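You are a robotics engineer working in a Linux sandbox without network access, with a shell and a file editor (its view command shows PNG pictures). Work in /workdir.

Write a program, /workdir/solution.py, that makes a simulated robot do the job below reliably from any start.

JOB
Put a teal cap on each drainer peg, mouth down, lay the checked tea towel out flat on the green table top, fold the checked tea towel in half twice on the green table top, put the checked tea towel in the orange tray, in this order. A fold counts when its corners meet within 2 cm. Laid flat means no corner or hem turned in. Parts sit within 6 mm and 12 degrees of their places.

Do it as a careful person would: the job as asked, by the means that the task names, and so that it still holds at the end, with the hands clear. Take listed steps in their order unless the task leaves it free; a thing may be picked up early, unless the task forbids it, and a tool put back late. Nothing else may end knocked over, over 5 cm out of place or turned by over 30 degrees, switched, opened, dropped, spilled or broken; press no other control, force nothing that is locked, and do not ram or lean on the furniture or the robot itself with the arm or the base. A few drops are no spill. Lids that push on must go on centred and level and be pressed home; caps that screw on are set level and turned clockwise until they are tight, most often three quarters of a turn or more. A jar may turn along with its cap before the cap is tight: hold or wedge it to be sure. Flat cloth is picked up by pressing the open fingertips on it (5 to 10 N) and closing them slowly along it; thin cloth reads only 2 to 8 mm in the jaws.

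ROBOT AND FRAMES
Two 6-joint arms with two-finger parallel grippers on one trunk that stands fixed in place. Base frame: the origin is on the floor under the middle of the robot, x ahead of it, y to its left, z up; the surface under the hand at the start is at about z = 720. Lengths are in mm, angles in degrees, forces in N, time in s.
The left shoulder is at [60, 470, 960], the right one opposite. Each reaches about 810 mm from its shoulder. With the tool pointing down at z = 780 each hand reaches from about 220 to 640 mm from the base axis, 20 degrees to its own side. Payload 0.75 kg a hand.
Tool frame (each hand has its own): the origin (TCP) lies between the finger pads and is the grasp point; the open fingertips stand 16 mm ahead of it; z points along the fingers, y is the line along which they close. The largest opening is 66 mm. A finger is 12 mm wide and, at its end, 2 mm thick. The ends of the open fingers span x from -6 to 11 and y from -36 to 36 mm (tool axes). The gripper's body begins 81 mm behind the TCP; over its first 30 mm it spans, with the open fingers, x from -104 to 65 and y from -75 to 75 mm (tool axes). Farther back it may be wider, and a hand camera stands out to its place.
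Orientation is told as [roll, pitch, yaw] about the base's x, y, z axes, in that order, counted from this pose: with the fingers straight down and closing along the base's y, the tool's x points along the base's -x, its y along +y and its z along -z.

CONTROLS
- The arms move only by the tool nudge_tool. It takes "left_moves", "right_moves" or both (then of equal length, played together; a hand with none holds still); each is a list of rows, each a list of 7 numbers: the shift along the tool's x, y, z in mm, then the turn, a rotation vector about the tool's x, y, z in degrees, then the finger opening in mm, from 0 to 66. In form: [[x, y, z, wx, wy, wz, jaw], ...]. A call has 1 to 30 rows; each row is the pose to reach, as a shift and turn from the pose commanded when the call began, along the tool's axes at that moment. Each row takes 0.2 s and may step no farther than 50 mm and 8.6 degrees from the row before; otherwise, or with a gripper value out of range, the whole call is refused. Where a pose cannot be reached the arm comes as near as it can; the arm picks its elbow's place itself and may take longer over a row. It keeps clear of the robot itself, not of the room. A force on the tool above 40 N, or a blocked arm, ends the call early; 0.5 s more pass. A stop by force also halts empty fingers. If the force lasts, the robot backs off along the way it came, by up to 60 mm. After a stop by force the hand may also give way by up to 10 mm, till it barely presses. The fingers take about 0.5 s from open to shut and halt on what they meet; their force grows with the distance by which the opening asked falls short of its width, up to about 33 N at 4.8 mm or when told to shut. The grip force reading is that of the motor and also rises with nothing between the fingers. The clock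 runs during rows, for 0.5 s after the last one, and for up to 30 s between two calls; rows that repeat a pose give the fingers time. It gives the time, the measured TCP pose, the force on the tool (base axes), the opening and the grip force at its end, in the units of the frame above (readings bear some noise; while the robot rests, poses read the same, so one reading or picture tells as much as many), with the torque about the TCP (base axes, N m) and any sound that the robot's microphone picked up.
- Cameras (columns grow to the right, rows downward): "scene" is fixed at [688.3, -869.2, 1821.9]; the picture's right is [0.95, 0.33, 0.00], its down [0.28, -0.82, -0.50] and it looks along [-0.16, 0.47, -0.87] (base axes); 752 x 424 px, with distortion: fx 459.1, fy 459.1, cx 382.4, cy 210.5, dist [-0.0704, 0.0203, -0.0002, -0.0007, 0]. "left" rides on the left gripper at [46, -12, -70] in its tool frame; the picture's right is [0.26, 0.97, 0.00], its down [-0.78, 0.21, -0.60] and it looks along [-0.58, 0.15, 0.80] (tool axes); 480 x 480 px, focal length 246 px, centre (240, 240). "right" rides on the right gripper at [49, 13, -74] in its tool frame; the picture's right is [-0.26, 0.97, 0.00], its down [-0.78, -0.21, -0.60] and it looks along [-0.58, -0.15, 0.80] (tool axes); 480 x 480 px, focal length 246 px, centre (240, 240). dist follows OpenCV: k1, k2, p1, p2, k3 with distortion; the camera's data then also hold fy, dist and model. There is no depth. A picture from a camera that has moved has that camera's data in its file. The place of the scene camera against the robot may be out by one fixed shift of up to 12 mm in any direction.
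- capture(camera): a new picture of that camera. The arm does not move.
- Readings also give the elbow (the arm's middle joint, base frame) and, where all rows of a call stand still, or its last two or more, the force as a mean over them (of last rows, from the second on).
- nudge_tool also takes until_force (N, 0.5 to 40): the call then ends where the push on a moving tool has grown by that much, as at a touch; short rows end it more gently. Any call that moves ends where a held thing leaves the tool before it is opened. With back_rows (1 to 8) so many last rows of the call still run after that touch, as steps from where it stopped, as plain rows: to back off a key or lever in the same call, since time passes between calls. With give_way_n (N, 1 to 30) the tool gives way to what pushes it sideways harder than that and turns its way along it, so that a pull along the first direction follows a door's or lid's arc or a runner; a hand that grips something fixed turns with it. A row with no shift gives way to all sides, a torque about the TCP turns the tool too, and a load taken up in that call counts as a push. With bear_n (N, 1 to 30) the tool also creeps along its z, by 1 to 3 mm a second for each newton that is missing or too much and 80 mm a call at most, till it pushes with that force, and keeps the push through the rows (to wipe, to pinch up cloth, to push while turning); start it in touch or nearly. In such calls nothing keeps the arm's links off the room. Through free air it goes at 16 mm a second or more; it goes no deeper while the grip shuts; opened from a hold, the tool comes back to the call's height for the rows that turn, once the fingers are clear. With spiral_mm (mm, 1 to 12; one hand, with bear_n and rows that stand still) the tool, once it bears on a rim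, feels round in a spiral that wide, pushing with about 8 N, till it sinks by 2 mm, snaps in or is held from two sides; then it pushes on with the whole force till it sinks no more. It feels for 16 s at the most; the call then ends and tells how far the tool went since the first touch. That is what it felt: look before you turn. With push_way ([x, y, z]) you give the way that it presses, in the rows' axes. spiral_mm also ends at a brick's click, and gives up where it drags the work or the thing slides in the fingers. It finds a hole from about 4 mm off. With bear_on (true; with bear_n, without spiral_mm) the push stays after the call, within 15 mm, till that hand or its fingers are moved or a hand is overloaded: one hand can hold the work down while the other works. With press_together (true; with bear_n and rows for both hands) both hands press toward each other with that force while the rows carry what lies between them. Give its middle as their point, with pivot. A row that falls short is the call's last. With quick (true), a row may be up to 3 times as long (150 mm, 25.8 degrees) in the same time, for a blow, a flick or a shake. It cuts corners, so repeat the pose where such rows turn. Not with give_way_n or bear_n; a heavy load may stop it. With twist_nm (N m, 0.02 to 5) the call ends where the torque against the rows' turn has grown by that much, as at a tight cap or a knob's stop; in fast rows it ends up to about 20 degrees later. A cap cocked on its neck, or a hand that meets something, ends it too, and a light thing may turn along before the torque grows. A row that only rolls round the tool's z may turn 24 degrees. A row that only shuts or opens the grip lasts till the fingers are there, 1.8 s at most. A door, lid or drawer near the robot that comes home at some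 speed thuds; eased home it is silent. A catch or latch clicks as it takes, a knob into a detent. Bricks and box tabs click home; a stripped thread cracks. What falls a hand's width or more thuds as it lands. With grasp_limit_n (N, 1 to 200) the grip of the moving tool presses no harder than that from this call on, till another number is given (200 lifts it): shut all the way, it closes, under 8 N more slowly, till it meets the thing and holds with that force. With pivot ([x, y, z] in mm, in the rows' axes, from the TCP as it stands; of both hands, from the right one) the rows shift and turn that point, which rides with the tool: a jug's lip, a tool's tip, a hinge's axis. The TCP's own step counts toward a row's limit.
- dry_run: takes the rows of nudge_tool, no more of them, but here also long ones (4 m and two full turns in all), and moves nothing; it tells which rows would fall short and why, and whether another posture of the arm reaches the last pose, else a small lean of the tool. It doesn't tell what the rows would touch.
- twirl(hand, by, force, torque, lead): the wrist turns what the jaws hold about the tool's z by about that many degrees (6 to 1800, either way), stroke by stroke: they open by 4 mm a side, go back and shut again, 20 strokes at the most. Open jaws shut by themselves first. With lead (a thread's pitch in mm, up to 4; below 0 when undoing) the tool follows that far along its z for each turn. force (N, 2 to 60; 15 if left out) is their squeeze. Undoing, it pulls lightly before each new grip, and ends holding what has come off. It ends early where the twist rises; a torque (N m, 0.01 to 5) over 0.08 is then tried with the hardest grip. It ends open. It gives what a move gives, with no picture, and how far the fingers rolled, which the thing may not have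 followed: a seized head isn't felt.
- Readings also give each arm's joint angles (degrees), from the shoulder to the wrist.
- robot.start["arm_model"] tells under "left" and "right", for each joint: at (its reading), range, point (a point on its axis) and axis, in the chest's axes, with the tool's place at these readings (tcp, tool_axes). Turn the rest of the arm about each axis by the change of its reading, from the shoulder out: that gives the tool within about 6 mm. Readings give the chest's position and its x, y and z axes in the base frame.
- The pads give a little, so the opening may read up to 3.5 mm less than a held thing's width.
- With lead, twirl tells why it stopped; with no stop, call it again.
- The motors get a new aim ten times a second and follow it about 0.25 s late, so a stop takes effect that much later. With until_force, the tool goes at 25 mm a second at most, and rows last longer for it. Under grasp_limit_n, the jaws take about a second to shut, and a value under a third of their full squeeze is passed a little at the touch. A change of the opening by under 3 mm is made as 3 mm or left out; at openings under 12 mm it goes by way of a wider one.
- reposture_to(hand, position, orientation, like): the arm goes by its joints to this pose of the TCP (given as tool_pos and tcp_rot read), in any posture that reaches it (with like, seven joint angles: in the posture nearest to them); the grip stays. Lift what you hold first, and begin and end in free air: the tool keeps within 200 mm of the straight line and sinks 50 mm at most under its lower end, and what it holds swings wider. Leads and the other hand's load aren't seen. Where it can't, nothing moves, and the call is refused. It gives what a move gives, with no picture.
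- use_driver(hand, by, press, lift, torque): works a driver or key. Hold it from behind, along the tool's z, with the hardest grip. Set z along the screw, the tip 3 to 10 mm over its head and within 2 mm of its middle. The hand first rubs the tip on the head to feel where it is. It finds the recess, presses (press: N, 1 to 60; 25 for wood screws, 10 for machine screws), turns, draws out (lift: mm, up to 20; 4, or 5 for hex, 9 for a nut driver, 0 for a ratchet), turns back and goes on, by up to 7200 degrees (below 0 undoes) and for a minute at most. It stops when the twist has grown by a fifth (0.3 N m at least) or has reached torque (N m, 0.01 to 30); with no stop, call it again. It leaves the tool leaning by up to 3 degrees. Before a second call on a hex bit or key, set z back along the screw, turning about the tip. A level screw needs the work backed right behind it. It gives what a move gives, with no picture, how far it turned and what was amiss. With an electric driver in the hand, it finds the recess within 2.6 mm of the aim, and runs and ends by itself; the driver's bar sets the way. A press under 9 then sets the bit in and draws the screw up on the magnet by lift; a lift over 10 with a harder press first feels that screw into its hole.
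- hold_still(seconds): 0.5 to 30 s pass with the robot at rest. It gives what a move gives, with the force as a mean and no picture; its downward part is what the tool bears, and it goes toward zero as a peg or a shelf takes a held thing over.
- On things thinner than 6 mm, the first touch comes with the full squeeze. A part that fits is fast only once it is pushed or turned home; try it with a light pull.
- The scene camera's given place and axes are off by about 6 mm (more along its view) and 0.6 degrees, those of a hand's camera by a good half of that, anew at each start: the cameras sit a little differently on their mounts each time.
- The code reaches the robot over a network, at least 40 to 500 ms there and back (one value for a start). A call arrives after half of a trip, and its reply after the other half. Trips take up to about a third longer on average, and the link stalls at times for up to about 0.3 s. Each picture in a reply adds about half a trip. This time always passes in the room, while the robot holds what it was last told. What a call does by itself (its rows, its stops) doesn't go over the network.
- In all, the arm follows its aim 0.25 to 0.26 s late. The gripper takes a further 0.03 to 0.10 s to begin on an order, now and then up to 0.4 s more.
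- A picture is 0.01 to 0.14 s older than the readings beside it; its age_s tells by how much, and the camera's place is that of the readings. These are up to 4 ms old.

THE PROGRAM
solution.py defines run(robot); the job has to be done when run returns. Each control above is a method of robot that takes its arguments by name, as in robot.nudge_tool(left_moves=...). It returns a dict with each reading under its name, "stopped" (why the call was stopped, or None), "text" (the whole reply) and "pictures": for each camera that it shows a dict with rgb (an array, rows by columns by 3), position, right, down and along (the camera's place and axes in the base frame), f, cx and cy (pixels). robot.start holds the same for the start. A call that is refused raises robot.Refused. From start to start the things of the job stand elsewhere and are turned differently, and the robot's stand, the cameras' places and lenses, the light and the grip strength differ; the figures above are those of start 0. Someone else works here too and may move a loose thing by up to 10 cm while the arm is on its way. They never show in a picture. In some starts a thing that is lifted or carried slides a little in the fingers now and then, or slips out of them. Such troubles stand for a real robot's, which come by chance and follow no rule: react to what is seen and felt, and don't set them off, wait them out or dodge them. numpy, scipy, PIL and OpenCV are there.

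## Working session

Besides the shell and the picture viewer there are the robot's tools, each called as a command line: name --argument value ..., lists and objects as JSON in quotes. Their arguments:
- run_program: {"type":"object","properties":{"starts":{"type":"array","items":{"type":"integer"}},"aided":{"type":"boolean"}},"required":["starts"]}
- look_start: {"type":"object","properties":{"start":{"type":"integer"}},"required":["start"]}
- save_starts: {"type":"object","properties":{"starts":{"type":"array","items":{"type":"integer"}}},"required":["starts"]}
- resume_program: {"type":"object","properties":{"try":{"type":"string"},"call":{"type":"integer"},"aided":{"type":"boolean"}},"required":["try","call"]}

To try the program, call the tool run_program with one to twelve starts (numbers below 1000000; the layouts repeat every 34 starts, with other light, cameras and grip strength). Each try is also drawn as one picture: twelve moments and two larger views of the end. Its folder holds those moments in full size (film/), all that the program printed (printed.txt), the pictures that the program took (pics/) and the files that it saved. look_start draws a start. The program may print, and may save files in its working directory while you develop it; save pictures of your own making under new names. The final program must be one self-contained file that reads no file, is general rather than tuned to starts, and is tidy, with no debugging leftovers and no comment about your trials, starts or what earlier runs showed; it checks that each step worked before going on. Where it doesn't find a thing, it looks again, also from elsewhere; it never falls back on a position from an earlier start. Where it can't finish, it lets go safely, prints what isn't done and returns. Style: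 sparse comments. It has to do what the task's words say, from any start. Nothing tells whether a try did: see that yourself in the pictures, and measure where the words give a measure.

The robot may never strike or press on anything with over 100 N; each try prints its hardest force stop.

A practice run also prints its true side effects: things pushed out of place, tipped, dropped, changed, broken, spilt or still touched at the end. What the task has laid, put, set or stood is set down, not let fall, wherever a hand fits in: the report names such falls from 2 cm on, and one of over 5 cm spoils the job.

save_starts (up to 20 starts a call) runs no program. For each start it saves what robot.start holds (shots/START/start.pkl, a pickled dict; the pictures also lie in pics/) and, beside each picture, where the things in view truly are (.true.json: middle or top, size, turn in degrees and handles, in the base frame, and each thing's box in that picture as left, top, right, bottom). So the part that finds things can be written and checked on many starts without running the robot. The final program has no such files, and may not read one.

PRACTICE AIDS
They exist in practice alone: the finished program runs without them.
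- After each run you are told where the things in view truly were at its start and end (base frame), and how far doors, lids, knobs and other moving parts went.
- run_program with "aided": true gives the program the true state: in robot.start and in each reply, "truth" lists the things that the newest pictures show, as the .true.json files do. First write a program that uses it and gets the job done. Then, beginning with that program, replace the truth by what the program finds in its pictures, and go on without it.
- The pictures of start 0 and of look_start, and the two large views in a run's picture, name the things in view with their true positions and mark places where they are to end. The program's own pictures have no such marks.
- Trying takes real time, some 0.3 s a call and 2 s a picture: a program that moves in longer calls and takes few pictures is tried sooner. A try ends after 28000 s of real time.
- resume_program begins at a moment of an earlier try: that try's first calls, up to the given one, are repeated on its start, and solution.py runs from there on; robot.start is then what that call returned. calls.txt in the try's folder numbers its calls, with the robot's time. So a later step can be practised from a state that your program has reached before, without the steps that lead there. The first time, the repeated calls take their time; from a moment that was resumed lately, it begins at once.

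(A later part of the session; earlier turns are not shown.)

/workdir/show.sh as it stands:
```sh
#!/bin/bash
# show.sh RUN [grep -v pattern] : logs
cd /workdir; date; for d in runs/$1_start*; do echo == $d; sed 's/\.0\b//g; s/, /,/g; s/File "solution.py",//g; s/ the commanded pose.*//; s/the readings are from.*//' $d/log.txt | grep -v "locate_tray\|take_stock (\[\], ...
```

run_program --starts '[1,2,3,5,6,7,8,10,11,15,20,27]' --aided true

```text
start 1: the program ran to its end; ended at 292 s after 140 calls; force stops 0; side effects: none; picture: runs/027_start1/film.png
truly, at the start (base frame, mm): teal bottle cap middle [285.0, -468.0, 734.0], turned -90.0 degrees; teal bottle cap middle [275.0, -409.0, 734.0], turned -40.0 degrees; teal bottle cap middle [285.0, -350.0, 734.0], turned 10.0 degrees; teal bottle cap middle [275.0, -291.0, 734.0], turned 60.0 degrees; teal bottle cap middle [285.0, -232.0, 734.0], turned 110.0 degrees; checked tea towel middle [418.0, 239.0, 720.0], its own corners [[165.0, 168.0, 673.0], [573.0, 13.0, 722.0], [690.0, 307.0, 721.0], [254.0, 462.0, 721.0]], 100% lying open; orange tray top [563.0, -350.0, 724.0], turned 0.0 degrees; cap drainer middle [370.0, -350.0, 746.0], turned 0.0 degrees; draining board middle [328.0, -350.0, 724.0], turned 0.0 degrees; orange tray middle [563.0, -350.0, 735.0], turned 0.0 degrees; folded yellow t-shirt middle [421.0, -638.0, 751.0], turned -89.0 degrees; folded yellow t-shirt middle [419.0, -635.0, 730.0], turned -91.0 degrees
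truly, at the end (base frame, mm): teal bottle cap middle [285.0, -468.0, 734.0], turned -90.0 degrees; teal bottle cap middle [275.0, -409.0, 734.0], turned -40.0 degrees; teal bottle cap middle [285.0, -350.0, 734.0], turned 10.0 degrees; teal bottle cap middle [275.0, -291.0, 734.0], turned 60.0 degrees; teal bottle cap middle [285.0, -232.0, 734.0], turned 110.0 degrees; checked tea towel middle [564.0, -322.0, 735.0], its own corners [[512.0, -234.0, 726.0], [516.0, -274.0, 728.0], [506.0, -194.0, 769.0], [655.0, -179.0, 750.0]], 27% lying open; green table top top [498.0, -150.0, 720.0], turned -90.0 degrees; orange tray top [563.0, -350.0, 724.0], turned 0.0 degrees; cap drainer middle [370.0, -350.0, 746.0], turned 0.0 degrees; draining board middle [328.0, -350.0, 724.0], turned 0.0 degrees; folded yellow t-shirt middle [421.0, -638.0, 751.0], turned -89.0 degrees; folded yellow t-shirt middle [419.0, -635.0, 730.0], turned -91.0 degrees; orange tray middle [563.0, -350.0, 735.0], turned 0.0 degrees

start 2: the program ran to its end; ended at 252 s after 139 calls; force stops 0; side effects: none; picture: runs/027_start2/film.png
truly, at the start (base frame, mm): teal bottle cap middle [285.0, -468.0, 734.0], turned -90.0 degrees; teal bottle cap middle [275.0, -409.0, 734.0], turned -40.0 degrees; teal bottle cap middle [285.0, -350.0, 734.0], turned 10.0 degrees; teal bottle cap middle [275.0, -291.0, 734.0], turned 60.0 degrees; teal bottle cap middle [285.0, -232.0, 734.0], turned 110.0 degrees; checked tea towel middle [403.0, 267.0, 720.0], its own corners [[173.0, 186.0, 658.0], [566.0, 47.0, 722.0], [672.0, 346.0, 721.0], [231.0, 474.0, 698.0]], 100% lying open; green table top top [498.0, -150.0, 720.0], turned -90.0 degrees; orange tray top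 [563.0, -350.0, 724.0], turned 0.0 degrees; cap drainer middle [370.0, -350.0, 746.0], turned 0.0 degrees; draining board middle [328.0, -350.0, 724.0], turned 0.0 degrees; orange tray middle [563.0, -350.0, 735.0], turned 0.0 degrees; folded yellow t-shirt middle [421.0, -638.0, 751.0], turned -89.0 degrees; folded yellow t-shirt middle [419.0, -635.0, 730.0], turned -91.0 degrees
truly, at the end (base frame, mm): teal bottle cap middle [285.0, -468.0, 734.0], turned -90.0 degrees; teal bottle cap middle [275.0, -409.0, 734.0], turned -40.0 degrees; teal bottle cap middle [285.0, -350.0, 734.0], turned 10.0 degrees; teal bottle cap middle [275.0, -291.0, 734.0], turned 60.0 degrees; teal bottle cap middle [285.0, -232.0, 734.0], turned 110.0 degrees; checked tea towel middle [569.0, -346.0, 744.0], its own corners [[496.0, -258.0, 725.0], [508.0, -305.0, 725.0], [592.0, -253.0, 733.0], [514.0, -211.0, 725.0]], 24% lying open; green table top top [498.0, -150.0, 720.0], turned -90.0 degrees; orange tray top [563.0, -350.0, 724.0], turned 0.0 degrees; cap drainer middle [370.0, -350.0, 746.0], turned 0.0 degrees; draining board middle [328.0, -350.0, 724.0], turned 0.0 degrees; folded yellow t-shirt middle [421.0, -638.0, 751.0], turned -89.0 degrees; folded yellow t-shirt middle [419.0, -635.0, 730.0], turned -91.0 degrees; orange tray middle [563.0, -350.0, 735.0], turned 0.0 degrees

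start 3: the program ran to its end; ended at 268 s after 123 calls; force stops 0; side effects: none; picture: runs/027_start3/film.png
truly, at the start (base frame, mm): teal bottle cap middle [285.0, -468.0, 734.0], turned -90.0 degrees; teal bottle cap middle [275.0, -409.0, 734.0], turned -40.0 degrees; teal bottle cap middle [285.0, -350.0, 734.0], turned 10.0 degrees; teal bottle cap middle [275.0, -291.0, 734.0], turned 60.0 degrees; teal bottle cap middle [285.0, -232.0, 734.0], turned 110.0 degrees; checked tea towel middle [449.0, 200.0, 721.0], its own corners [[204.0, 46.0, 721.0], [667.0, 34.0, 722.0], [687.0, 349.0, 721.0], [224.0, 362.0, 721.0]], 100% lying open; green table top top [498.0, -150.0, 720.0], turned -90.0 degrees; orange tray top [563.0, -350.0, 724.0], turned 0.0 degrees; cap drainer middle [370.0, -350.0, 746.0], turned 0.0 degrees; draining board middle [328.0, -350.0, 724.0], turned 0.0 degrees; orange tray middle [563.0, -350.0, 735.0], turned 0.0 degrees; folded yellow t-shirt middle [421.0, -638.0, 751.0], turned -89.0 degrees; folded yellow t-shirt middle [419.0, -635.0, 730.0], turned -91.0 degrees
truly, at the end (base frame, mm): teal bottle cap middle [285.0, -468.0, 734.0], turned -90.0 degrees; teal bottle cap middle [275.0, -409.0, 734.0], turned -40.0 degrees; teal bottle cap middle [285.0, -350.0, 734.0], turned 10.0 degrees; teal bottle cap middle [275.0, -291.0, 734.0], turned 60.0 degrees; teal bottle cap middle [285.0, -232.0, 734.0], turned 110.0 degrees; checked tea towel middle [579.0, -353.0, 735.0], its own corners [[462.0, -290.0, 725.0], [529.0, -273.0, 728.0], [496.0, -205.0, 729.0], [676.0, -207.0, 751.0]], 36% lying open; green table top top [498.0, -150.0, 720.0], turned -90.0 degrees; orange tray top [563.0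, -350.0, 724.0], turned 0.0 degrees; cap drainer middle [370.0, -350.0, 746.0], turned 0.0 degrees; draining board middle [328.0, -350.0, 724.0], turned 0.0 degrees; folded yellow t-shirt middle [421.0, -638.0, 751.0], turned -89.0 degrees; folded yellow t-shirt middle [419.0, -635.0, 730.0], turned -91.0 degrees; orange tray middle [563.0, -350.0, 735.0], turned 0.0 degrees

start 5: the program ran to its end; ended at 208 s after 95 calls; force stops 0; side effects: none; picture: runs/027_start5/film.png
truly, at the start (base frame, mm): teal bottle cap middle [335.0, -518.0, 734.0], turned -90.0 degrees; teal bottle cap middle [325.0, -459.0, 734.0], turned -40.0 degrees; teal bottle cap middle [335.0, -400.0, 734.0], turned 10.0 degrees; teal bottle cap middle [325.0, -341.0, 734.0], turned 60.0 degrees; teal bottle cap middle [335.0, -282.0, 734.0], turned 110.0 degrees; checked tea towel middle [502.0, 169.0, 721.0], its own corners [[249.0, 29.0, 721.0], [710.0, -9.0, 722.0], [748.0, 305.0, 721.0], [286.0, 343.0, 721.0]], 100% lying open; green table top top [548.0, -200.0, 720.0], turned -90.0 degrees; orange tray top [613.0, -400.0, 724.0], turned 0.0 degrees; cap drainer middle [420.0, -400.0, 746.0], turned 0.0 degrees; draining board middle [378.0, -400.0, 724.0], turned 0.0 degrees; folded yellow t-shirt middle [471.0, -688.0, 751.0], turned -89.0 degrees; folded yellow t-shirt middle [469.0, -685.0, 730.0], turned -91.0 degrees; orange tray middle [613.0, -400.0, 735.0], turned 0.0 degrees
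truly, at the end (base frame, mm): teal bottle cap middle [335.0, -518.0, 734.0], turned -90.0 degrees; teal bottle cap middle [325.0, -459.0, 734.0], turned -40.0 degrees; teal bottle cap middle [335.0, -400.0, 734.0], turned 10.0 degrees; teal bottle cap middle [325.0, -341.0, 734.0], turned 60.0 degrees; teal bottle cap middle [335.0, -282.0, 734.0], turned 110.0 degrees; checked tea towel middle [505.0, -12.0, 722.0], its own corners [[296.0, -148.0, 722.0], [731.0, -16.0, 724.0], [744.0, -20.0, 721.0], [305.0, -144.0, 721.0]], 52% lying open; green table top top [548.0, -200.0, 720.0], turned -90.0 degrees; orange tray top [613.0, -400.0, 724.0], turned 0.0 degrees; orange tray middle [613.0, -400.0, 735.0], turned 0.0 degrees; cap drainer middle [420.0, -400.0, 746.0], turned 0.0 degrees; draining board middle [378.0, -400.0, 724.0], turned 0.0 degrees

start 6: the program ran to its end; ended at 263 s after 134 calls; force stops 0; side effects: none; picture: runs/027_start6/film.png
truly, at the start (base frame, mm): teal bottle cap middle [335.0, -518.0, 734.0], turned -90.0 degrees; teal bottle cap middle [325.0, -459.0, 734.0], turned -40.0 degrees; teal bottle cap middle [335.0, -400.0, 734.0], turned 10.0 degrees; teal bottle cap middle [325.0, -341.0, 734.0], turned 60.0 degrees; teal bottle cap middle [335.0, -282.0, 734.0], turned 110.0 degrees; checked tea towel middle [449.0, 215.0, 719.0], its own corners [[224.0, 144.0, 651.0], [604.0, -11.0, 722.0], [721.0, 284.0, 721.0], [285.0, 425.0, 694.0]], 100% lying open; orange tray top [613.0, -400.0, 724.0], turned 0.0 degrees; cap drainer middle [420.0, -400.0, 746.0], turned 0.0 degrees; draining board middle [378.0, -400.0, 724.0], turned 0.0 degrees; folded yellow t-shirt middle [471.0, -688.0,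 751.0], turned -89.0 degrees; folded yellow t-shirt middle [469.0, -685.0, 730.0], turned -91.0 degrees; orange tray middle [613.0, -400.0, 735.0], turned 0.0 degrees
truly, at the end (base frame, mm): teal bottle cap middle [335.0, -518.0, 734.0], turned -90.0 degrees; teal bottle cap middle [325.0, -459.0, 734.0], turned -40.0 degrees; teal bottle cap middle [335.0, -400.0, 734.0], turned 10.0 degrees; teal bottle cap middle [325.0, -341.0, 734.0], turned 60.0 degrees; teal bottle cap middle [335.0, -282.0, 734.0], turned 110.0 degrees; checked tea towel middle [621.0, -432.0, 735.0], its own corners [[556.0, -299.0, 725.0], [599.0, -382.0, 727.0], [580.0, -319.0, 725.0], [576.0, -334.0, 725.0]], 24% lying open; green table top top [548.0, -200.0, 720.0], turned -90.0 degrees; orange tray top [613.0, -400.0, 724.0], turned 0.0 degrees; draining board middle [378.0, -400.0, 724.0], turned 0.0 degrees; cap drainer middle [420.0, -400.0, 746.0], turned 0.0 degrees; orange tray middle [613.0, -400.0, 735.0], turned 0.0 degrees; folded yellow t-shirt middle [471.0, -688.0, 751.0], turned -89.0 degrees; folded yellow t-shirt middle [469.0, -685.0, 730.0], turned -91.0 degrees

start 7: the program ran to its end; ended at 270 s after 137 calls; force stops 0; side effects: none; picture: runs/027_start7/film.png
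truly, at the start (base frame, mm): teal bottle cap middle [285.0, -468.0, 734.0], turned -90.0 degrees; teal bottle cap middle [275.0, -409.0, 734.0], turned -40.0 degrees; teal bottle cap middle [285.0, -350.0, 734.0], turned 10.0 degrees; teal bottle cap middle [275.0, -291.0, 734.0], turned 60.0 degrees; teal bottle cap middle [285.0, -232.0, 734.0], turned 110.0 degrees; checked tea towel middle [381.0, 223.0, 718.0], its own corners [[182.0, 94.0, 650.0], [579.0, 36.0, 722.0], [630.0, 348.0, 721.0], [179.0, 406.0, 704.0]], 98% lying open; green table top top [498.0, -150.0, 720.0], turned -90.0 degrees; orange tray top [563.0, -350.0, 724.0], turned 0.0 degrees; cap drainer middle [370.0, -350.0, 746.0], turned 0.0 degrees; draining board middle [328.0, -350.0, 724.0], turned 0.0 degrees; folded yellow t-shirt middle [421.0, -638.0, 751.0], turned -89.0 degrees; orange tray middle [563.0, -350.0, 735.0], turned 0.0 degrees; folded yellow t-shirt middle [419.0, -635.0, 730.0], turned -91.0 degrees
truly, at the end (base frame, mm): teal bottle cap middle [285.0, -468.0, 734.0], turned -90.0 degrees; teal bottle cap middle [275.0, -409.0, 734.0], turned -40.0 degrees; teal bottle cap middle [285.0, -350.0, 734.0], turned 10.0 degrees; teal bottle cap middle [275.0, -291.0, 734.0], turned 60.0 degrees; teal bottle cap middle [285.0, -232.0, 734.0], turned 110.0 degrees; checked tea towel middle [565.0, -367.0, 736.0], its own corners [[534.0, -205.0, 746.0], [513.0, -328.0, 725.0], [500.0, -279.0, 725.0], [483.0, -262.0, 727.0]], 26% lying open; green table top top [498.0, -150.0, 720.0], turned -90.0 degrees; orange tray top [563.0, -350.0, 724.0], turned 0.0 degrees; cap drainer middle [370.0, -350.0, 746.0], turned 0.0 degrees; draining board middle [328.0, -350.0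, 724.0], turned 0.0 degrees; folded yellow t-shirt middle [421.0, -638.0, 751.0], turned -89.0 degrees; folded yellow t-shirt middle [419.0, -635.0, 730.0], turned -91.0 degrees; orange tray middle [563.0, -350.0, 735.0], turned 0.0 degrees

start 8: the program ran to its end; ended at 272 s after 125 calls; force stops 0; side effects: none; picture: runs/027_start8/film.png
truly, at the start (base frame, mm): teal bottle cap middle [285.0, -468.0, 734.0], turned -90.0 degrees; teal bottle cap middle [275.0, -409.0, 734.0], turned -40.0 degrees; teal bottle cap middle [285.0, -350.0, 734.0], turned 10.0 degrees; teal bottle cap middle [275.0, -291.0, 734.0], turned 60.0 degrees; teal bottle cap middle [285.0, -232.0, 734.0], turned 110.0 degrees; checked tea towel middle [459.0, 216.0, 721.0], its own corners [[205.0, 77.0, 721.0], [666.0, 37.0, 722.0], [705.0, 351.0, 721.0], [244.0, 391.0, 721.0]], 100% lying open; green table top top [498.0, -150.0, 720.0], turned -90.0 degrees; orange tray top [563.0, -350.0, 724.0], turned 0.0 degrees; cap drainer middle [370.0, -350.0, 746.0], turned 0.0 degrees; draining board middle [328.0, -350.0, 724.0], turned 0.0 degrees; orange tray middle [563.0, -350.0, 735.0], turned 0.0 degrees; folded yellow t-shirt middle [421.0, -638.0, 751.0], turned -89.0 degrees; folded yellow t-shirt middle [419.0, -635.0, 730.0], turned -91.0 degrees
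truly, at the end (base frame, mm): teal bottle cap middle [285.0, -468.0, 734.0], turned -90.0 degrees; teal bottle cap middle [275.0, -409.0, 734.0], turned -40.0 degrees; teal bottle cap middle [285.0, -350.0, 734.0], turned 10.0 degrees; teal bottle cap middle [275.0, -291.0, 734.0], turned 60.0 degrees; teal bottle cap middle [285.0, -232.0, 734.0], turned 110.0 degrees; checked tea towel middle [580.0, -375.0, 737.0], its own corners [[494.0, -292.0, 725.0], [525.0, -311.0, 725.0], [533.0, -252.0, 725.0], [503.0, -295.0, 725.0]], 24% lying open; green table top top [498.0, -150.0, 720.0], turned -90.0 degrees; orange tray top [563.0, -350.0, 724.0], turned 0.0 degrees; cap drainer middle [370.0, -350.0, 746.0], turned 0.0 degrees; draining board middle [328.0, -350.0, 724.0], turned 0.0 degrees; folded yellow t-shirt middle [421.0, -638.0, 751.0], turned -89.0 degrees; folded yellow t-shirt middle [419.0, -635.0, 730.0], turned -91.0 degrees; orange tray middle [563.0, -350.0, 735.0], turned 0.0 degrees

start 10: the program ran to its end; ended at 154 s after 95 calls; force stops 0; side effects: linen tray is still touched; tea towel is still touched; picture: runs/027_start10/film.png
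truly, at the start (base frame, mm): teal bottle cap middle [335.0, -518.0, 734.0], turned -90.0 degrees; teal bottle cap middle [325.0, -459.0, 734.0], turned -40.0 degrees; teal bottle cap middle [335.0, -400.0, 734.0], turned 10.0 degrees; teal bottle cap middle [325.0, -341.0, 734.0], turned 60.0 degrees; teal bottle cap middle [335.0, -282.0, 734.0], turned 110.0 degrees; checked tea towel middle [441.0, 204.0, 719.0], its own corners [[227.0, 19.0, 700.0], [678.0, 68.0, 722.0], [656.0, 384.0, 721.0], [234.0, 333.0, 673.0]], 100% lying open; green table top top [548.0, -200.0, 720.0], turned -90.0 degrees; orange tray top [613.0, -400.0, 724.0], turned 0.0 degrees; cap drainer middle [420.0, -400.0, 746.0], turned 0.0 degrees; draining board middle [378.0, -400.0, 724.0], turned 0.0 degrees; folded yellow t-shirt middle [471.0, -688.0, 751.0], turned -89.0 degrees; orange tray middle [613.0, -400.0, 735.0], turned 0.0 degrees; folded yellow t-shirt middle [469.0, -685.0, 730.0], turned -91.0 degrees
truly, at the end (base frame, mm): teal bottle cap middle [335.0, -518.0, 734.0], turned -90.0 degrees; teal bottle cap middle [325.0, -459.0, 734.0], turned -40.0 degrees; teal bottle cap middle [335.0, -400.0, 734.0], turned 10.0 degrees; teal bottle cap middle [325.0, -341.0, 734.0], turned 60.0 degrees; teal bottle cap middle [335.0, -282.0, 734.0], turned 110.0 degrees; checked tea towel middle [507.0, -11.0, 722.0], its own corners [[303.0, -151.0, 723.0], [739.0, -3.0, 724.0], [748.0, -28.0, 721.0], [303.0, -145.0, 721.0]], 53% lying open; green table top top [548.0, -200.0, 720.0], turned -90.0 degrees; orange tray top [614.0, -400.0, 724.0], turned 0.0 degrees; orange tray middle [614.0, -400.0, 735.0], turned 0.0 degrees; cap drainer middle [420.0, -400.0, 746.0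], turned 0.0 degrees; draining board middle [378.0, -400.0, 724.0], turned 0.0 degrees

start 11: the program ran to its end; ended at 260 s after 112 calls; force stops 0; side effects: none; picture: runs/027_start11/film.png
truly, at the start (base frame, mm): teal bottle cap middle [335.0, -518.0, 734.0], turned -90.0 degrees; teal bottle cap middle [325.0, -459.0, 734.0], turned -40.0 degrees; teal bottle cap middle [335.0, -400.0, 734.0], turned 10.0 degrees; teal bottle cap middle [325.0, -341.0, 734.0], turned 60.0 degrees; teal bottle cap middle [335.0, -282.0, 734.0], turned 110.0 degrees; checked tea towel middle [497.0, 168.0, 721.0], its own corners [[245.0, 26.0, 721.0], [706.0, -8.0, 722.0], [741.0, 306.0, 721.0], [280.0, 340.0, 721.0]], 100% lying open; green table top top [548.0, -200.0, 720.0], turned -90.0 degrees; orange tray top [613.0, -400.0, 724.0], turned 0.0 degrees; draining board middle [378.0, -400.0, 724.0], turned 0.0 degrees; cap drainer middle [420.0, -400.0, 746.0], turned 0.0 degrees; folded yellow t-shirt middle [471.0, -688.0, 751.0], turned -89.0 degrees
truly, at the end (base frame, mm): teal bottle cap middle [335.0, -518.0, 734.0], turned -90.0 degrees; teal bottle cap middle [325.0, -459.0, 734.0], turned -40.0 degrees; teal bottle cap middle [335.0, -400.0, 734.0], turned 10.0 degrees; teal bottle cap middle [325.0, -341.0, 734.0], turned 60.0 degrees; teal bottle cap middle [335.0, -282.0, 734.0], turned 110.0 degrees; checked tea towel middle [628.0, -402.0, 736.0], its own corners [[528.0, -342.0, 725.0], [532.0, -377.0, 725.0], [684.0, -258.0, 751.0], [564.0, -267.0, 730.0]], 31% lying open; green table top top [548.0, -200.0, 720.0], turned -90.0 degrees; orange tray top [613.0, -400.0, 724.0], turned 0.0 degrees; draining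 board middle [378.0, -400.0, 724.0], turned 0.0 degrees; cap drainer middle [420.0, -400.0, 746.0], turned 0.0 degrees; orange tray middle [613.0, -400.0, 735.0], turned 0.0 degrees; folded yellow t-shirt middle [471.0, -688.0, 751.0], turned -89.0 degrees; folded yellow t-shirt middle [469.0, -685.0, 730.0], turned -91.0 degrees

start 15: the program ran to its end; ended at 267 s after 125 calls; force stops 0; side effects: none; picture: runs/027_start15/film.png
truly, at the start (base frame, mm): teal bottle cap middle [285.0, -468.0, 734.0], turned -90.0 degrees; teal bottle cap middle [275.0, -409.0, 734.0], turned -40.0 degrees; teal bottle cap middle [285.0, -350.0, 734.0], turned 10.0 degrees; teal bottle cap middle [275.0, -291.0, 734.0], turned 60.0 degrees; teal bottle cap middle [285.0, -232.0, 734.0], turned 110.0 degrees; checked tea towel middle [468.0, 193.0, 721.0], its own corners [[240.0, 15.0, 721.0], [701.0, 50.0, 722.0], [689.0, 366.0, 721.0], [228.0, 331.0, 721.0]], 100% lying open; green table top top [498.0, -150.0, 720.0], turned -90.0 degrees; orange tray top [563.0, -350.0, 724.0], turned 0.0 degrees; cap drainer middle [370.0, -350.0, 746.0], turned 0.0 degrees; draining board middle [328.0, -350.0, 724.0], turned 0.0 degrees; folded yellow t-shirt middle [421.0, -638.0, 751.0], turned -89.0 degrees; folded yellow t-shirt middle [419.0, -635.0, 730.0], turned -91.0 degrees; orange tray middle [563.0, -350.0, 735.0], turned 0.0 degrees
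truly, at the end (base frame, mm): teal bottle cap middle [285.0, -468.0, 734.0], turned -90.0 degrees; teal bottle cap middle [275.0, -409.0, 734.0], turned -40.0 degrees; teal bottle cap middle [285.0, -350.0, 734.0], turned 10.0 degrees; teal bottle cap middle [275.0, -291.0, 734.0], turned 60.0 degrees; teal bottle cap middle [285.0, -232.0, 734.0], turned 110.0 degrees; checked tea towel middle [575.0, -332.0, 741.0], its own corners [[515.0, -236.0, 725.0], [555.0, -277.0, 725.0], [622.0, -268.0, 725.0], [527.0, -199.0, 732.0]], 30% lying open; orange tray top [563.0, -350.0, 724.0], turned 0.0 degrees; cap drainer middle [370.0, -350.0, 746.0], turned 0.0 degrees; draining board middle [328.0, -350.0, 724.0], turned 0.0 degrees; folded yellow t-shirt middle [421.0, -638.0, 751.0], turned -89.0 degrees; folded yellow t-shirt middle [419.0, -635.0, 730.0], turned -91.0 degrees; orange tray middle [563.0, -350.0, 735.0], turned 0.0 degrees; door lever middle [139.0, 772.0, 1021.0], turned to -0.0 degrees (shut 0.0, open 40.0)
truly, parts that move: door lever turns from 0 (shut) to 40 (open) degrees: -0 at the start, -0 to -0 on the way, -0 at the end

start 20: the program ran to its end; ended at 238 s after 131 calls; force stops 0; side effects: none; picture: runs/027_start20/film.png
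truly, at the start (base frame, mm): teal bottle cap middle [285.0, -468.0, 734.0], turned -90.0 degrees; teal bottle cap middle [275.0, -409.0, 734.0], turned -40.0 degrees; teal bottle cap middle [285.0, -350.0, 734.0], turned 10.0 degrees; teal bottle cap middle [275.0, -291.0, 734.0], turned 60.0 degrees; teal bottle cap middle [285.0, -232.0, 734.0], turned 110.0 degrees; checked tea towel middle [430.0, 263.0, 721.0], its own corners [[213.0, 72.0, 721.0], [671.0, 133.0, 722.0], [641.0, 448.0, 721.0], [183.0, 387.0, 718.0]], 100% lying open; green table top top [498.0, -150.0, 720.0], turned -90.0 degrees; orange tray top [563.0, -350.0, 724.0], turned 0.0 degrees; cap drainer middle [370.0, -350.0, 746.0], turned 0.0 degrees; draining board middle [328.0, -350.0, 724.0], turned 0.0 degrees; folded yellow t-shirt middle [421.0, -638.0, 751.0], turned -89.0 degrees; folded yellow t-shirt middle [419.0, -635.0, 730.0], turned -91.0 degrees; orange tray middle [563.0, -350.0, 735.0], turned 0.0 degrees
truly, at the end (base frame, mm): teal bottle cap middle [285.0, -468.0, 734.0], turned -90.0 degrees; teal bottle cap middle [275.0, -409.0, 734.0], turned -40.0 degrees; teal bottle cap middle [285.0, -350.0, 734.0], turned 10.0 degrees; teal bottle cap middle [275.0, -291.0, 734.0], turned 60.0 degrees; teal bottle cap middle [285.0, -232.0, 734.0], turned 110.0 degrees; checked tea towel middle [562.0, -307.0, 736.0], its own corners [[497.0, -205.0, 750.0], [533.0, -239.0, 730.0], [549.0, -173.0, 749.0], [574.0, -160.0, 761.0]], 25% lying open; green table top top [498.0, -150.0, 720.0], turned -90.0 degrees; orange tray top [563.0, -350.0, 724.0], turned 0.0 degrees; cap drainer middle [370.0, -350.0, 746.0], turned 0.0 degrees; draining board middle [328.0, -350.0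, 724.0], turned 0.0 degrees; folded yellow t-shirt middle [421.0, -638.0, 751.0], turned -89.0 degrees; folded yellow t-shirt middle [419.0, -635.0, 730.0], turned -91.0 degrees; orange tray middle [563.0, -350.0, 735.0], turned 0.0 degrees

start 27: the program ran to its end; ended at 275 s after 141 calls; force stops 0; side effects: none; picture: runs/027_start27/film.png
truly, at the start (base frame, mm): teal bottle cap middle [285.0, -468.0, 734.0], turned -90.0 degrees; teal bottle cap middle [275.0, -409.0, 734.0], turned -40.0 degrees; teal bottle cap middle [285.0, -350.0, 734.0], turned 10.0 degrees; teal bottle cap middle [275.0, -291.0, 734.0], turned 60.0 degrees; teal bottle cap middle [285.0, -232.0, 734.0], turned 110.0 degrees; checked tea towel middle [391.0, 251.0, 719.0], its own corners [[180.0, 104.0, 671.0], [603.0, 79.0, 722.0], [632.0, 394.0, 721.0], [176.0, 418.0, 703.0]], 100% lying open; green table top top [498.0, -150.0, 720.0], turned -90.0 degrees; orange tray top [563.0, -350.0, 724.0], turned 0.0 degrees; cap drainer middle [370.0, -350.0, 746.0], turned 0.0 degrees; draining board middle [328.0, -350.0, 724.0], turned 0.0 degrees; orange tray middle [563.0, -350.0, 735.0], turned 0.0 degrees; folded yellow t-shirt middle [421.0, -638.0, 751.0], turned -89.0 degrees; folded yellow t-shirt middle [419.0, -635.0, 730.0], turned -91.0 degrees
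truly, at the end (base frame, mm): teal bottle cap middle [285.0, -468.0, 734.0], turned -90.0 degrees; teal bottle cap middle [275.0, -409.0, 734.0], turned -40.0 degrees; teal bottle cap middle [285.0, -350.0, 734.0], turned 10.0 degrees; teal bottle cap middle [275.0, -291.0, 734.0], turned 60.0 degrees; teal bottle cap middle [285.0, -232.0, 734.0], turned 110.0 degrees; checked tea towel middle [589.0, -360.0, 735.0], its own corners [[478.0, -285.0, 725.0], [481.0, -323.0, 725.0], [644.0, -215.0, 725.0], [610.0, -228.0, 725.0]], 27% lying open; orange tray top [563.0, -350.0, 724.0], turned 0.0 degrees; cap drainer middle [370.0, -350.0, 746.0], turned 0.0 degrees; draining board middle [328.0, -350.0, 724.0], turned 0.0 degrees; folded yellow t-shirt middle [421.0, -638.0, 751.0], turned -89.0 degrees; folded yellow t-shirt middle [419.0, -635.0, 730.0], turned -91.0 degrees; orange tray middle [563.0, -350.0, 735.0], turned 0.0 degrees
```

```bash
cd /workdir && sed -i "s/| cut -c1-250/| sed 's\/.*Trouble: \/TROUBLE \/; s\/nudge_tool ..stopped in \/\/' | awk '{k=\$0; sub(\/^[0-9]+ \/,\"\",k)} k!=p {print} {p=k}' | cut -c1-200/" show.sh && ./show.sh 027
```

```text
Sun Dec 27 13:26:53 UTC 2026
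== runs/027_start1
24 inspect flat [420,238] top 5 [311,316,439,463,545,551]
39 inspect flat [420,138] top 7 [312,316,460,441,571,526]
52 inspect flat [413,118] top 6 [316,314,461,458,572,542]
   !! 65 row 8 (right hand): the held thing left the tool;
67 pinch [(2.2,[1,0,0,5]),(2.5,[1,0,1,5])]
VARIANT {'stretch': 3}
76 inspect strip [510,124,2] 89 top 17 gaps [-2,-8] [-1,30] len 461
89 inspect strip [475,-37,2] 16 top 17 gaps [-4,-6] [-3,28] len 461
    closed [2.2,3.1] [[1,-1,-1,15],[1,3,3,16]] lean [5,25]
    shut strip [477,-38,2] 17 top 19 gaps [-4,-6] [-9,21] len 419
    hang at [590,-73,52] [[-7,9,-10],[32,6,12],[-13,-9,2],[-11,-5,-4]] open 0.07 top 274 max 48
119 inspect at [545,-75,2] [[-12,3,0],[9,18,2],[14,-15,0],[-12,-5,0]] open 0.28 top 32 max 33
128 pinch [(8.1,[1,1,1,11])]
    lifted at [363,-26,23] [[-27,-38,9],[5,-11,34],[11,-2,-22],[10,52,-22]] open 0.10 top 273 max 102
    hang at [550,-132,25] [[-18,8,8],[-10,-21,39],[-18,-8,-24],[44,20,-24]] open 0.11 top 281 max 93
END 291.5 at [547,-220,23] [[-35,-14,-17],[-31,-54,-15],[-41,26,26],[108,41,7]] open 0.27 top 54 max 170
== runs/027_start10
24 inspect flat [449,201] top 4 [315,317,454,428,564,519]
37 inspect flat [462,73] top 3 [313,316,463,458,567,548]
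   !! 52 row 8 (left hand): the held thing left the tool;
54 pinch [(2.1,[1,-1,0,4]),(2.2,[0,0,1,8])]
VARIANT {'w': (50,50),'f': (10,12),'b': (10,10),'tray': 'in'}
63 inspect strip [561,75,2] 89 top 17 gaps [-1,-6] [0,29] len 462
76 inspect strip [523,-82,2] 16 top 16 gaps [-2,-6] [-1,27] len 460
TROUBLE the right hand cannot reach [527. -79. 726.]
== runs/027_start11
24 inspect flat [493,166] top 3 [316,316,462,462,570,550]
39 inspect flat [456,74] top 3 [312,315,461,457,565,547]
50 pinch [(4,[0,0,1,10]),(2.9,[3,1,1,10])]
VARIANT {'b': (35,28),'stretch': 2}
59 inspect strip [560,72,2] 89 top 15 gaps [-11,-2] [-12,-1] len 461
72 inspect strip [521,-89,2] 15 top 15 gaps [-11,-1] [-11,0] len 460
    closed [11.9,10.8] [[1,-1,1,18],[0,3,3,23]] lean [15,37]
    shut strip [520,-81,2] 17 top 26 gaps [-11,-1] [-14,-1] len 415
    hang at [602,6,32] [[4,-97,14],[14,-79,37],[-18,103,-22],[0,72,-30]] open 0.10 top 281 max 205
91 inspect at [553,12,2] [[2,-105,-1],[-9,-74,2],[0,101,0],[8,77,-1]] open 0.35 top 32 max 206
100 pinch [(4.7,[0,1,-1,10])]
    lifted at [369,4,35] [[-15,-62,16],[29,-56,51],[19,79,-34],[-33,38,-34]] open 0.10 top 271 max 160
    hang at [614,-200,34] [[-48,26,14],[-31,-61,50],[63,-28,-34],[15,62,-30]] open 0.10 top 271 max 154
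END 259.6 at [577,-311,13] [[-49,-31,-8],[-45,-66,-8],[107,53,18],[-13,44,-3]] open 0.31 top 52 max 195
== runs/027_start15
24 inspect flat [464,190] top 3 [316,316,462,462,570,550]
37 inspect flat [410,116] top 3 [314,316,462,456,567,546]
49 pinch [(3.8,[-1,-1,0,12]),(3.8,[0,-1,1,14])]
VARIANT {'b': (35,28),'stretch': 2,'tray': 'in'}
58 inspect strip [513,126,2] 90 top 16 gaps [-11,-1] [-13,1] len 461
71 inspect strip [467,-37,2] 15 top 15 gaps [-11,0] [-12,1] len 460
   !! 89 row 6 (left hand): the held thing left the tool;
    closed [2.2,11.1] [[1,0,0,11],[0,1,3,19]] lean [5,27]
    shut strip [461,-26,2] 16 top 24 gaps [-13,0] [-20,-2] len 412
    hang at [584,-10,28] [[8,-74,14],[12,-70,40],[-30,120,-27],[10,24,-27]] open 0.11 top 279 max 207
104 inspect at [528,-8,2] [[14,-84,-1],[4,-70,2],[-32,122,-1],[14,32,-1]] open 0.34 top 39 max 212
113 pinch [(2.2,[2,2,-1,9])]
    lifted at [364,-9,24] [[-16,-56,-6],[-6,-12,54],[74,25,-24],[-52,44,-24]] open 0.12 top 276 max 127
    hang at [561,-227,49] [[-37,7,-2],[6,-1,62],[18,-58,-29],[13,53,-31]] open 0.12 top 309 max 111
END 266.9 at [555,-245,7] [[-40,9,-2],[0,-32,-2],[67,-23,-2],[-28,46,5]] open 0.30 top 55 max 118
== runs/027_start2
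24 inspect flat [410,263] top 5 [296,317,422,460,528,543]
37 inspect flat [418,157] top 6 [313,316,462,438,569,526]
50 inspect flat [408,124] top 5 [314,316,462,460,572,545]
62 pinch [(2.8,[0,-1,1,11]),(2.8,[3,3,3,12])]
VARIANT {'stretch': 3,'tray': 'in'}
71 inspect strip [505,125,2] 89 top 15 gaps [-23,15] [-24,-1] len 461
84 inspect strip [469,-30,2] 16 top 16 gaps [-23,15] [-24,-2] len 459
    closed [1.8,10.6] [[1,-2,1,17],[2,2,6,24]] lean [5,27]
    shut strip [470,-30,2] 17 top 21 gaps [-22,13] [-26,-4] len 417
    hang at [597,-6,26] [[23,-69,14],[19,-75,38],[-24,90,-26],[-17,53,-26]] open 0.12 top 275 max 182
114 inspect at [537,-10,2] [[1,-73,-1],[1,-77,2],[-2,96,-1],[1,54,-1]] open 0.33 top 47 max 173
119 change 661.5
127 pinch [(4,[0,0,1,11])]
    lifted at [358,6,27] [[-38,-42,20],[-21,-48,31],[105,36,-26],[-47,54,-26]] open 0.14 top 270 max 169
    hang at [563,-218,54] [[-42,8,29],[-42,-9,41],[30,-29,-49],[55,31,-22]] open 0.11 top 308 max 122
END 251.8 at [528,-257,7] [[-32,-1,-2],[-20,-48,-2],[64,4,6],[-14,46,-2]] open 0.24 top 73 max 99
== runs/027_start20
24 inspect flat [427,260] top 3 [316,316,462,462,570,550]
38 inspect flat [413,123] top 4 [313,316,462,459,568,547]
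50 pinch [(2.4,[-1,2,-1,14]),(3.6,[1,1,1,12])]
VARIANT {'w': (66,66),'f': (12,12),'stretch': 2}
59 inspect strip [511,128,1] 90 top 17 gaps [-14,-4] [-12,-13] len 462
72 inspect strip [472,-36,1] 15 top 17 gaps [-14,-3] [-15,-13] len 461
    closed [3.6,11] [[-1,1,-1,14],[2,-3,3,14]] lean [5,21]
    shut strip [472,-36,1] 16 top 22 gaps [-8,-10] [-19,-16] len 406
    hang at [624,-27,40] [[-12,-42,6],[10,-64,42],[4,47,-34],[-1,59,-14]] open 0.08 top 283 max 136
104 inspect at [563,-28,1] [[-13,-42,0],[-37,-79,1],[37,51,0],[13,71,0]] open 0.34 top 31 max 158
   !! 117 row 11 (right hand): the held thing left the tool;
119 pinch [(1.9,[1,3,1,7])]
    lifted at [378,-25,12] [[-38,-34,-10],[-22,-30,28],[40,3,-12],[20,62,-8]] open 0.11 top 258 max 113
    hang at [546,-131,11] [[-32,-7,-10],[-5,-33,25],[20,-14,-10],[18,53,-6]] open 0.11 top 261 max 94
END 237.6 at [538,-194,28] [[-41,-11,2],[-5,-45,-18],[11,21,2],[36,34,14]] open 0.25 top 56 max 94
== runs/027_start27
24 inspect flat [398,249] top 4 [316,316,427,457,539,546]
40 inspect flat [423,148] top 5 [302,316,462,428,569,509]
54 inspect flat [410,119] top 5 [314,316,462,461,570,547]
66 pinch [(2.8,[2,-1,0,7]),(3,[1,1,0,11])]
VARIANT {'w': (66,66),'f': (12,12),'stretch': 2,'tray': 'in'}
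75 inspect strip [505,128,2] 91 top 16 gaps [-9,0] [-9,7] len 461
88 inspect strip [469,-31,2] 16 top 16 gaps [-9,0] [-8,7] len 461
    closed [8.5,10.8] [[2,-1,-1,12],[3,-1,2,12]] lean [5,24]
    shut strip [468,-32,2] 15 top 26 gaps [-5,-3] [-13,5] len 406
    hang at [630,10,40] [[-28,-63,6],[7,-55,28],[13,81,-19],[7,37,-15]] open 0.10 top 278 max 152
120 inspect at [562,1,4] [[-17,-41,-2],[-16,-76,2],[21,83,-2],[12,34,2]] open 0.30 top 35 max 163
129 pinch [(3.5,[0,3,0,7])]
    lifted at [360,-6,44] [[-46,-53,30],[8,-61,25],[18,66,-35],[20,47,-19]] open 0.09 top 280 max 150
    hang at [560,-214,76] [[-44,35,29],[-51,-12,23],[51,-7,-35],[44,-17,-17]] open 0.08 top 317 max 122
END 274.6 at [553,-263,5] [[-75,-22,0],[-72,-60,0],[91,48,0],[57,35,0]] open 0.27 top 41 max 196
== runs/027_start3
24 inspect flat [446,198] top 3 [317,316,463,463,570,551]
37 inspect flat [415,121] top 3 [315,316,462,462,569,550]
51 pinch [(1.9,[1,-1,1,6]),(2.2,[2,1,1,13])]
VARIANT {'w': (44,44),'stretch': 3}
60 inspect strip [511,121,2] 88 top 18 gaps [0,-9] [0,31] len 461
73 inspect strip [468,-30,2] 16 top 17 gaps [1,-9] [0,30] len 460
    closed [5.8,1.9] [[1,1,0,17],[2,3,4,19]] lean [5,26]
    shut strip [474,-21,2] 19 top 18 gaps [1,-8] [-14,18] len 421
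    hang at [618,-12,24] [[6,-74,17],[10,-48,29],[12,16,-23],[-28,104,-23]] open 0.10 top 269 max 186
103 inspect at [554,-8,1] [[-25,-86,0],[1,-51,1],[57,34,0],[-33,102,0]] open 0.33 top 38 max 188
111 pinch [(6.1,[2,0,0,10])]
    lifted at [346,-15,34] [[14,-49,30],[20,12,22],[31,15,-33],[-66,21,-20]] open 0.15 top 279 max 117
    hang at [558,-132,36] [[-42,2,31],[-4,-14,29],[-26,-12,-35],[73,26,-25]] open 0.13 top 284 max 130
END 268.2 at [541,-244,13] [[-79,-46,-8],[-12,-29,-5],[-45,39,-4],[135,37,18]] open 0.36 top 52 max 231
== runs/027_start5
27 inspect flat [498,167] top 3 [316,316,463,464,570,551]
42 inspect flat [463,68] top 3 [314,316,463,463,571,550]
   !! 54 row 8 (right hand): the held thing left the tool;
56 pinch [(2.1,[2,-1,2,11]),(2.2,[-1,3,0,3])]
VARIANT {'w': (44,44),'stretch': 3,'tray': 'in'}
65 inspect strip [555,77,2] 90 top 24 gaps [-11,-1] [-12,8] len 461
78 inspect strip [519,-83,2] 16 top 15 gaps [-10,0] [-11,7] len 459
TROUBLE the right hand cannot reach [518. -60. 724.]
== runs/027_start6
24 inspect flat [458,210] top 5 [291,317,416,459,521,541]
41 inspect flat [472,72] top 5 [313,315,462,457,567,546]
55 pinch [(2.3,[2,-1,1,11]),(2.3,[1,-1,1,12])]
VARIANT {'w': (44,56),'f': (7,15),'b': (12,20)}
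64 inspect strip [564,74,2] 90 top 27 gaps [-10,-1] [-31,5] len 441
77 inspect strip [518,-89,2] 15 top 26 gaps [-10,-1] [-29,6] len 440
    closed [2.3,3.5] [[1,0,1,11],[0,2,4,23]] lean [11,37]
    shut strip [522,-91,2] 14 top 25 gaps [-10,-3] [-20,-1] len 402
    hang at [606,-84,53] [[-4,-2,-8],[5,-8,23],[0,0,-9],[-1,10,-7]] open 0.07 top 272 max 36
113 inspect at [546,-95,2] [[-3,1,-2],[-8,-10,4],[9,-11,0],[3,20,-2]] open 0.28 top 30 max 32
122 pinch [(7.8,[0,0,1,12])]
    lifted at [344,-49,45] [[-20,-8,-2],[15,-1,11],[11,2,-11],[-6,8,1]] open 0.06 top 273 max 38
    hang at [606,-184,50] [[-6,4,-4],[2,-10,10],[5,2,-10],[-1,4,2]] open 0.07 top 288 max 24
END 262.5 at [578,-334,6] [[-22,34,0],[21,-48,2],[2,14,0],[-2,0,0]] open 0.24 top 46 max 93
== runs/027_start7
24 inspect flat [392,221] top 5 [317,316,408,455,520,545]
40 inspect flat [424,147] top 4 [304,317,462,427,569,511]
54 inspect flat [410,120] top 3 [313,316,463,463,570,549]
   !! 67 row 8 (right hand): the held thing left the tool;
69 pinch [(2.1,[1,0,0,2]),(2.4,[2,2,3,7])]
VARIANT {'w': (44,56),'f': (7,15),'b': (12,20),'tray': 'in'}
78 inspect strip [507,132,2] 91 top 24 gaps [-7,-2] [-8,19] len 461
91 inspect strip [470,-34,2] 16 top 22 gaps [-8,-1] [-7,19] len 461
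   !! 100 row 11 (left hand): the held thing left the tool;
    closed [1.8,9.3] [[0,1,0,3],[0,2,4,21]] lean [5,23]
    shut strip [467,-33,2] 14 top 20 gaps [-3,-2] [-15,11] len 413
    hang at [613,-71,49] [[-14,-5,-6],[15,6,17],[11,8,-7],[-12,-10,-4]] open 0.08 top 272 max 39
115 inspect at [558,-74,3] [[-8,-8,-2],[-8,6,5],[10,6,0],[6,-4,-2]] open 0.28 top 26 max 24
125 pinch [(10.5,[1,1,2,10])]
    lifted at [368,-53,44] [[10,4,-42],[0,3,32],[-3,4,8],[-7,-11,2]] open 0.08 top 260 max 75
    hang at [536,-201,79] [[7,17,-52],[3,-9,35],[4,-5,11],[-15,-4,5]] open 0.08 top 302 max 91
END 269.4 at [508,-268,11] [[26,64,15],[6,-60,-6],[-8,-10,-6],[-24,6,-4]] open 0.26 top 55 max 127
== runs/027_start8
24 inspect flat [455,214] top 3 [316,316,463,463,570,551]
37 inspect flat [408,122] top 4 [313,316,462,458,567,548]
50 pinch [(2.3,[0,0,0,8]),(3.8,[2,2,3,13])]
VARIANT {'w': (50,50),'f': (10,12),'b': (10,10)}
59 inspect strip [500,130,2] 90 top 16 gaps [-9,-3] [-7,9] len 463
72 inspect strip [476,-35,2] 17 top 16 gaps [-9,-2] [-9,8] len 462
    closed [2.3,9.3] [[0,0,-1,11],[1,1,6,21]] lean [5,33]
    shut strip [486,-26,2] 21 top 28 gaps [-14,0] [-11,7] len 417
    hang at [604,-82,43] [[-8,-14,-2],[12,6,10],[4,20,-21],[-6,-12,13]] open 0.07 top 271 max 47
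104 inspect at [550,-83,3] [[-15,-15,-2],[-2,3,5],[25,18,-2],[-8,-5,0]] open 0.29 top 31 max 52
113 pinch [(4.6,[0,0,2,16])]
    lifted at [375,-70,50] [[-6,-19,8],[6,7,12],[4,22,-26],[-3,-11,6]] open 0.07 top 272 max 54
    hang at [544,-148,52] [[-21,4,6],[8,-9,13],[22,8,-23],[-9,-3,5]] open 0.07 top 284 max 52
END 272.1 at [514,-288,5] [[-20,-4,0],[11,-24,0],[19,36,0],[-11,-8,0]] open 0.24 top 46 max 60
```

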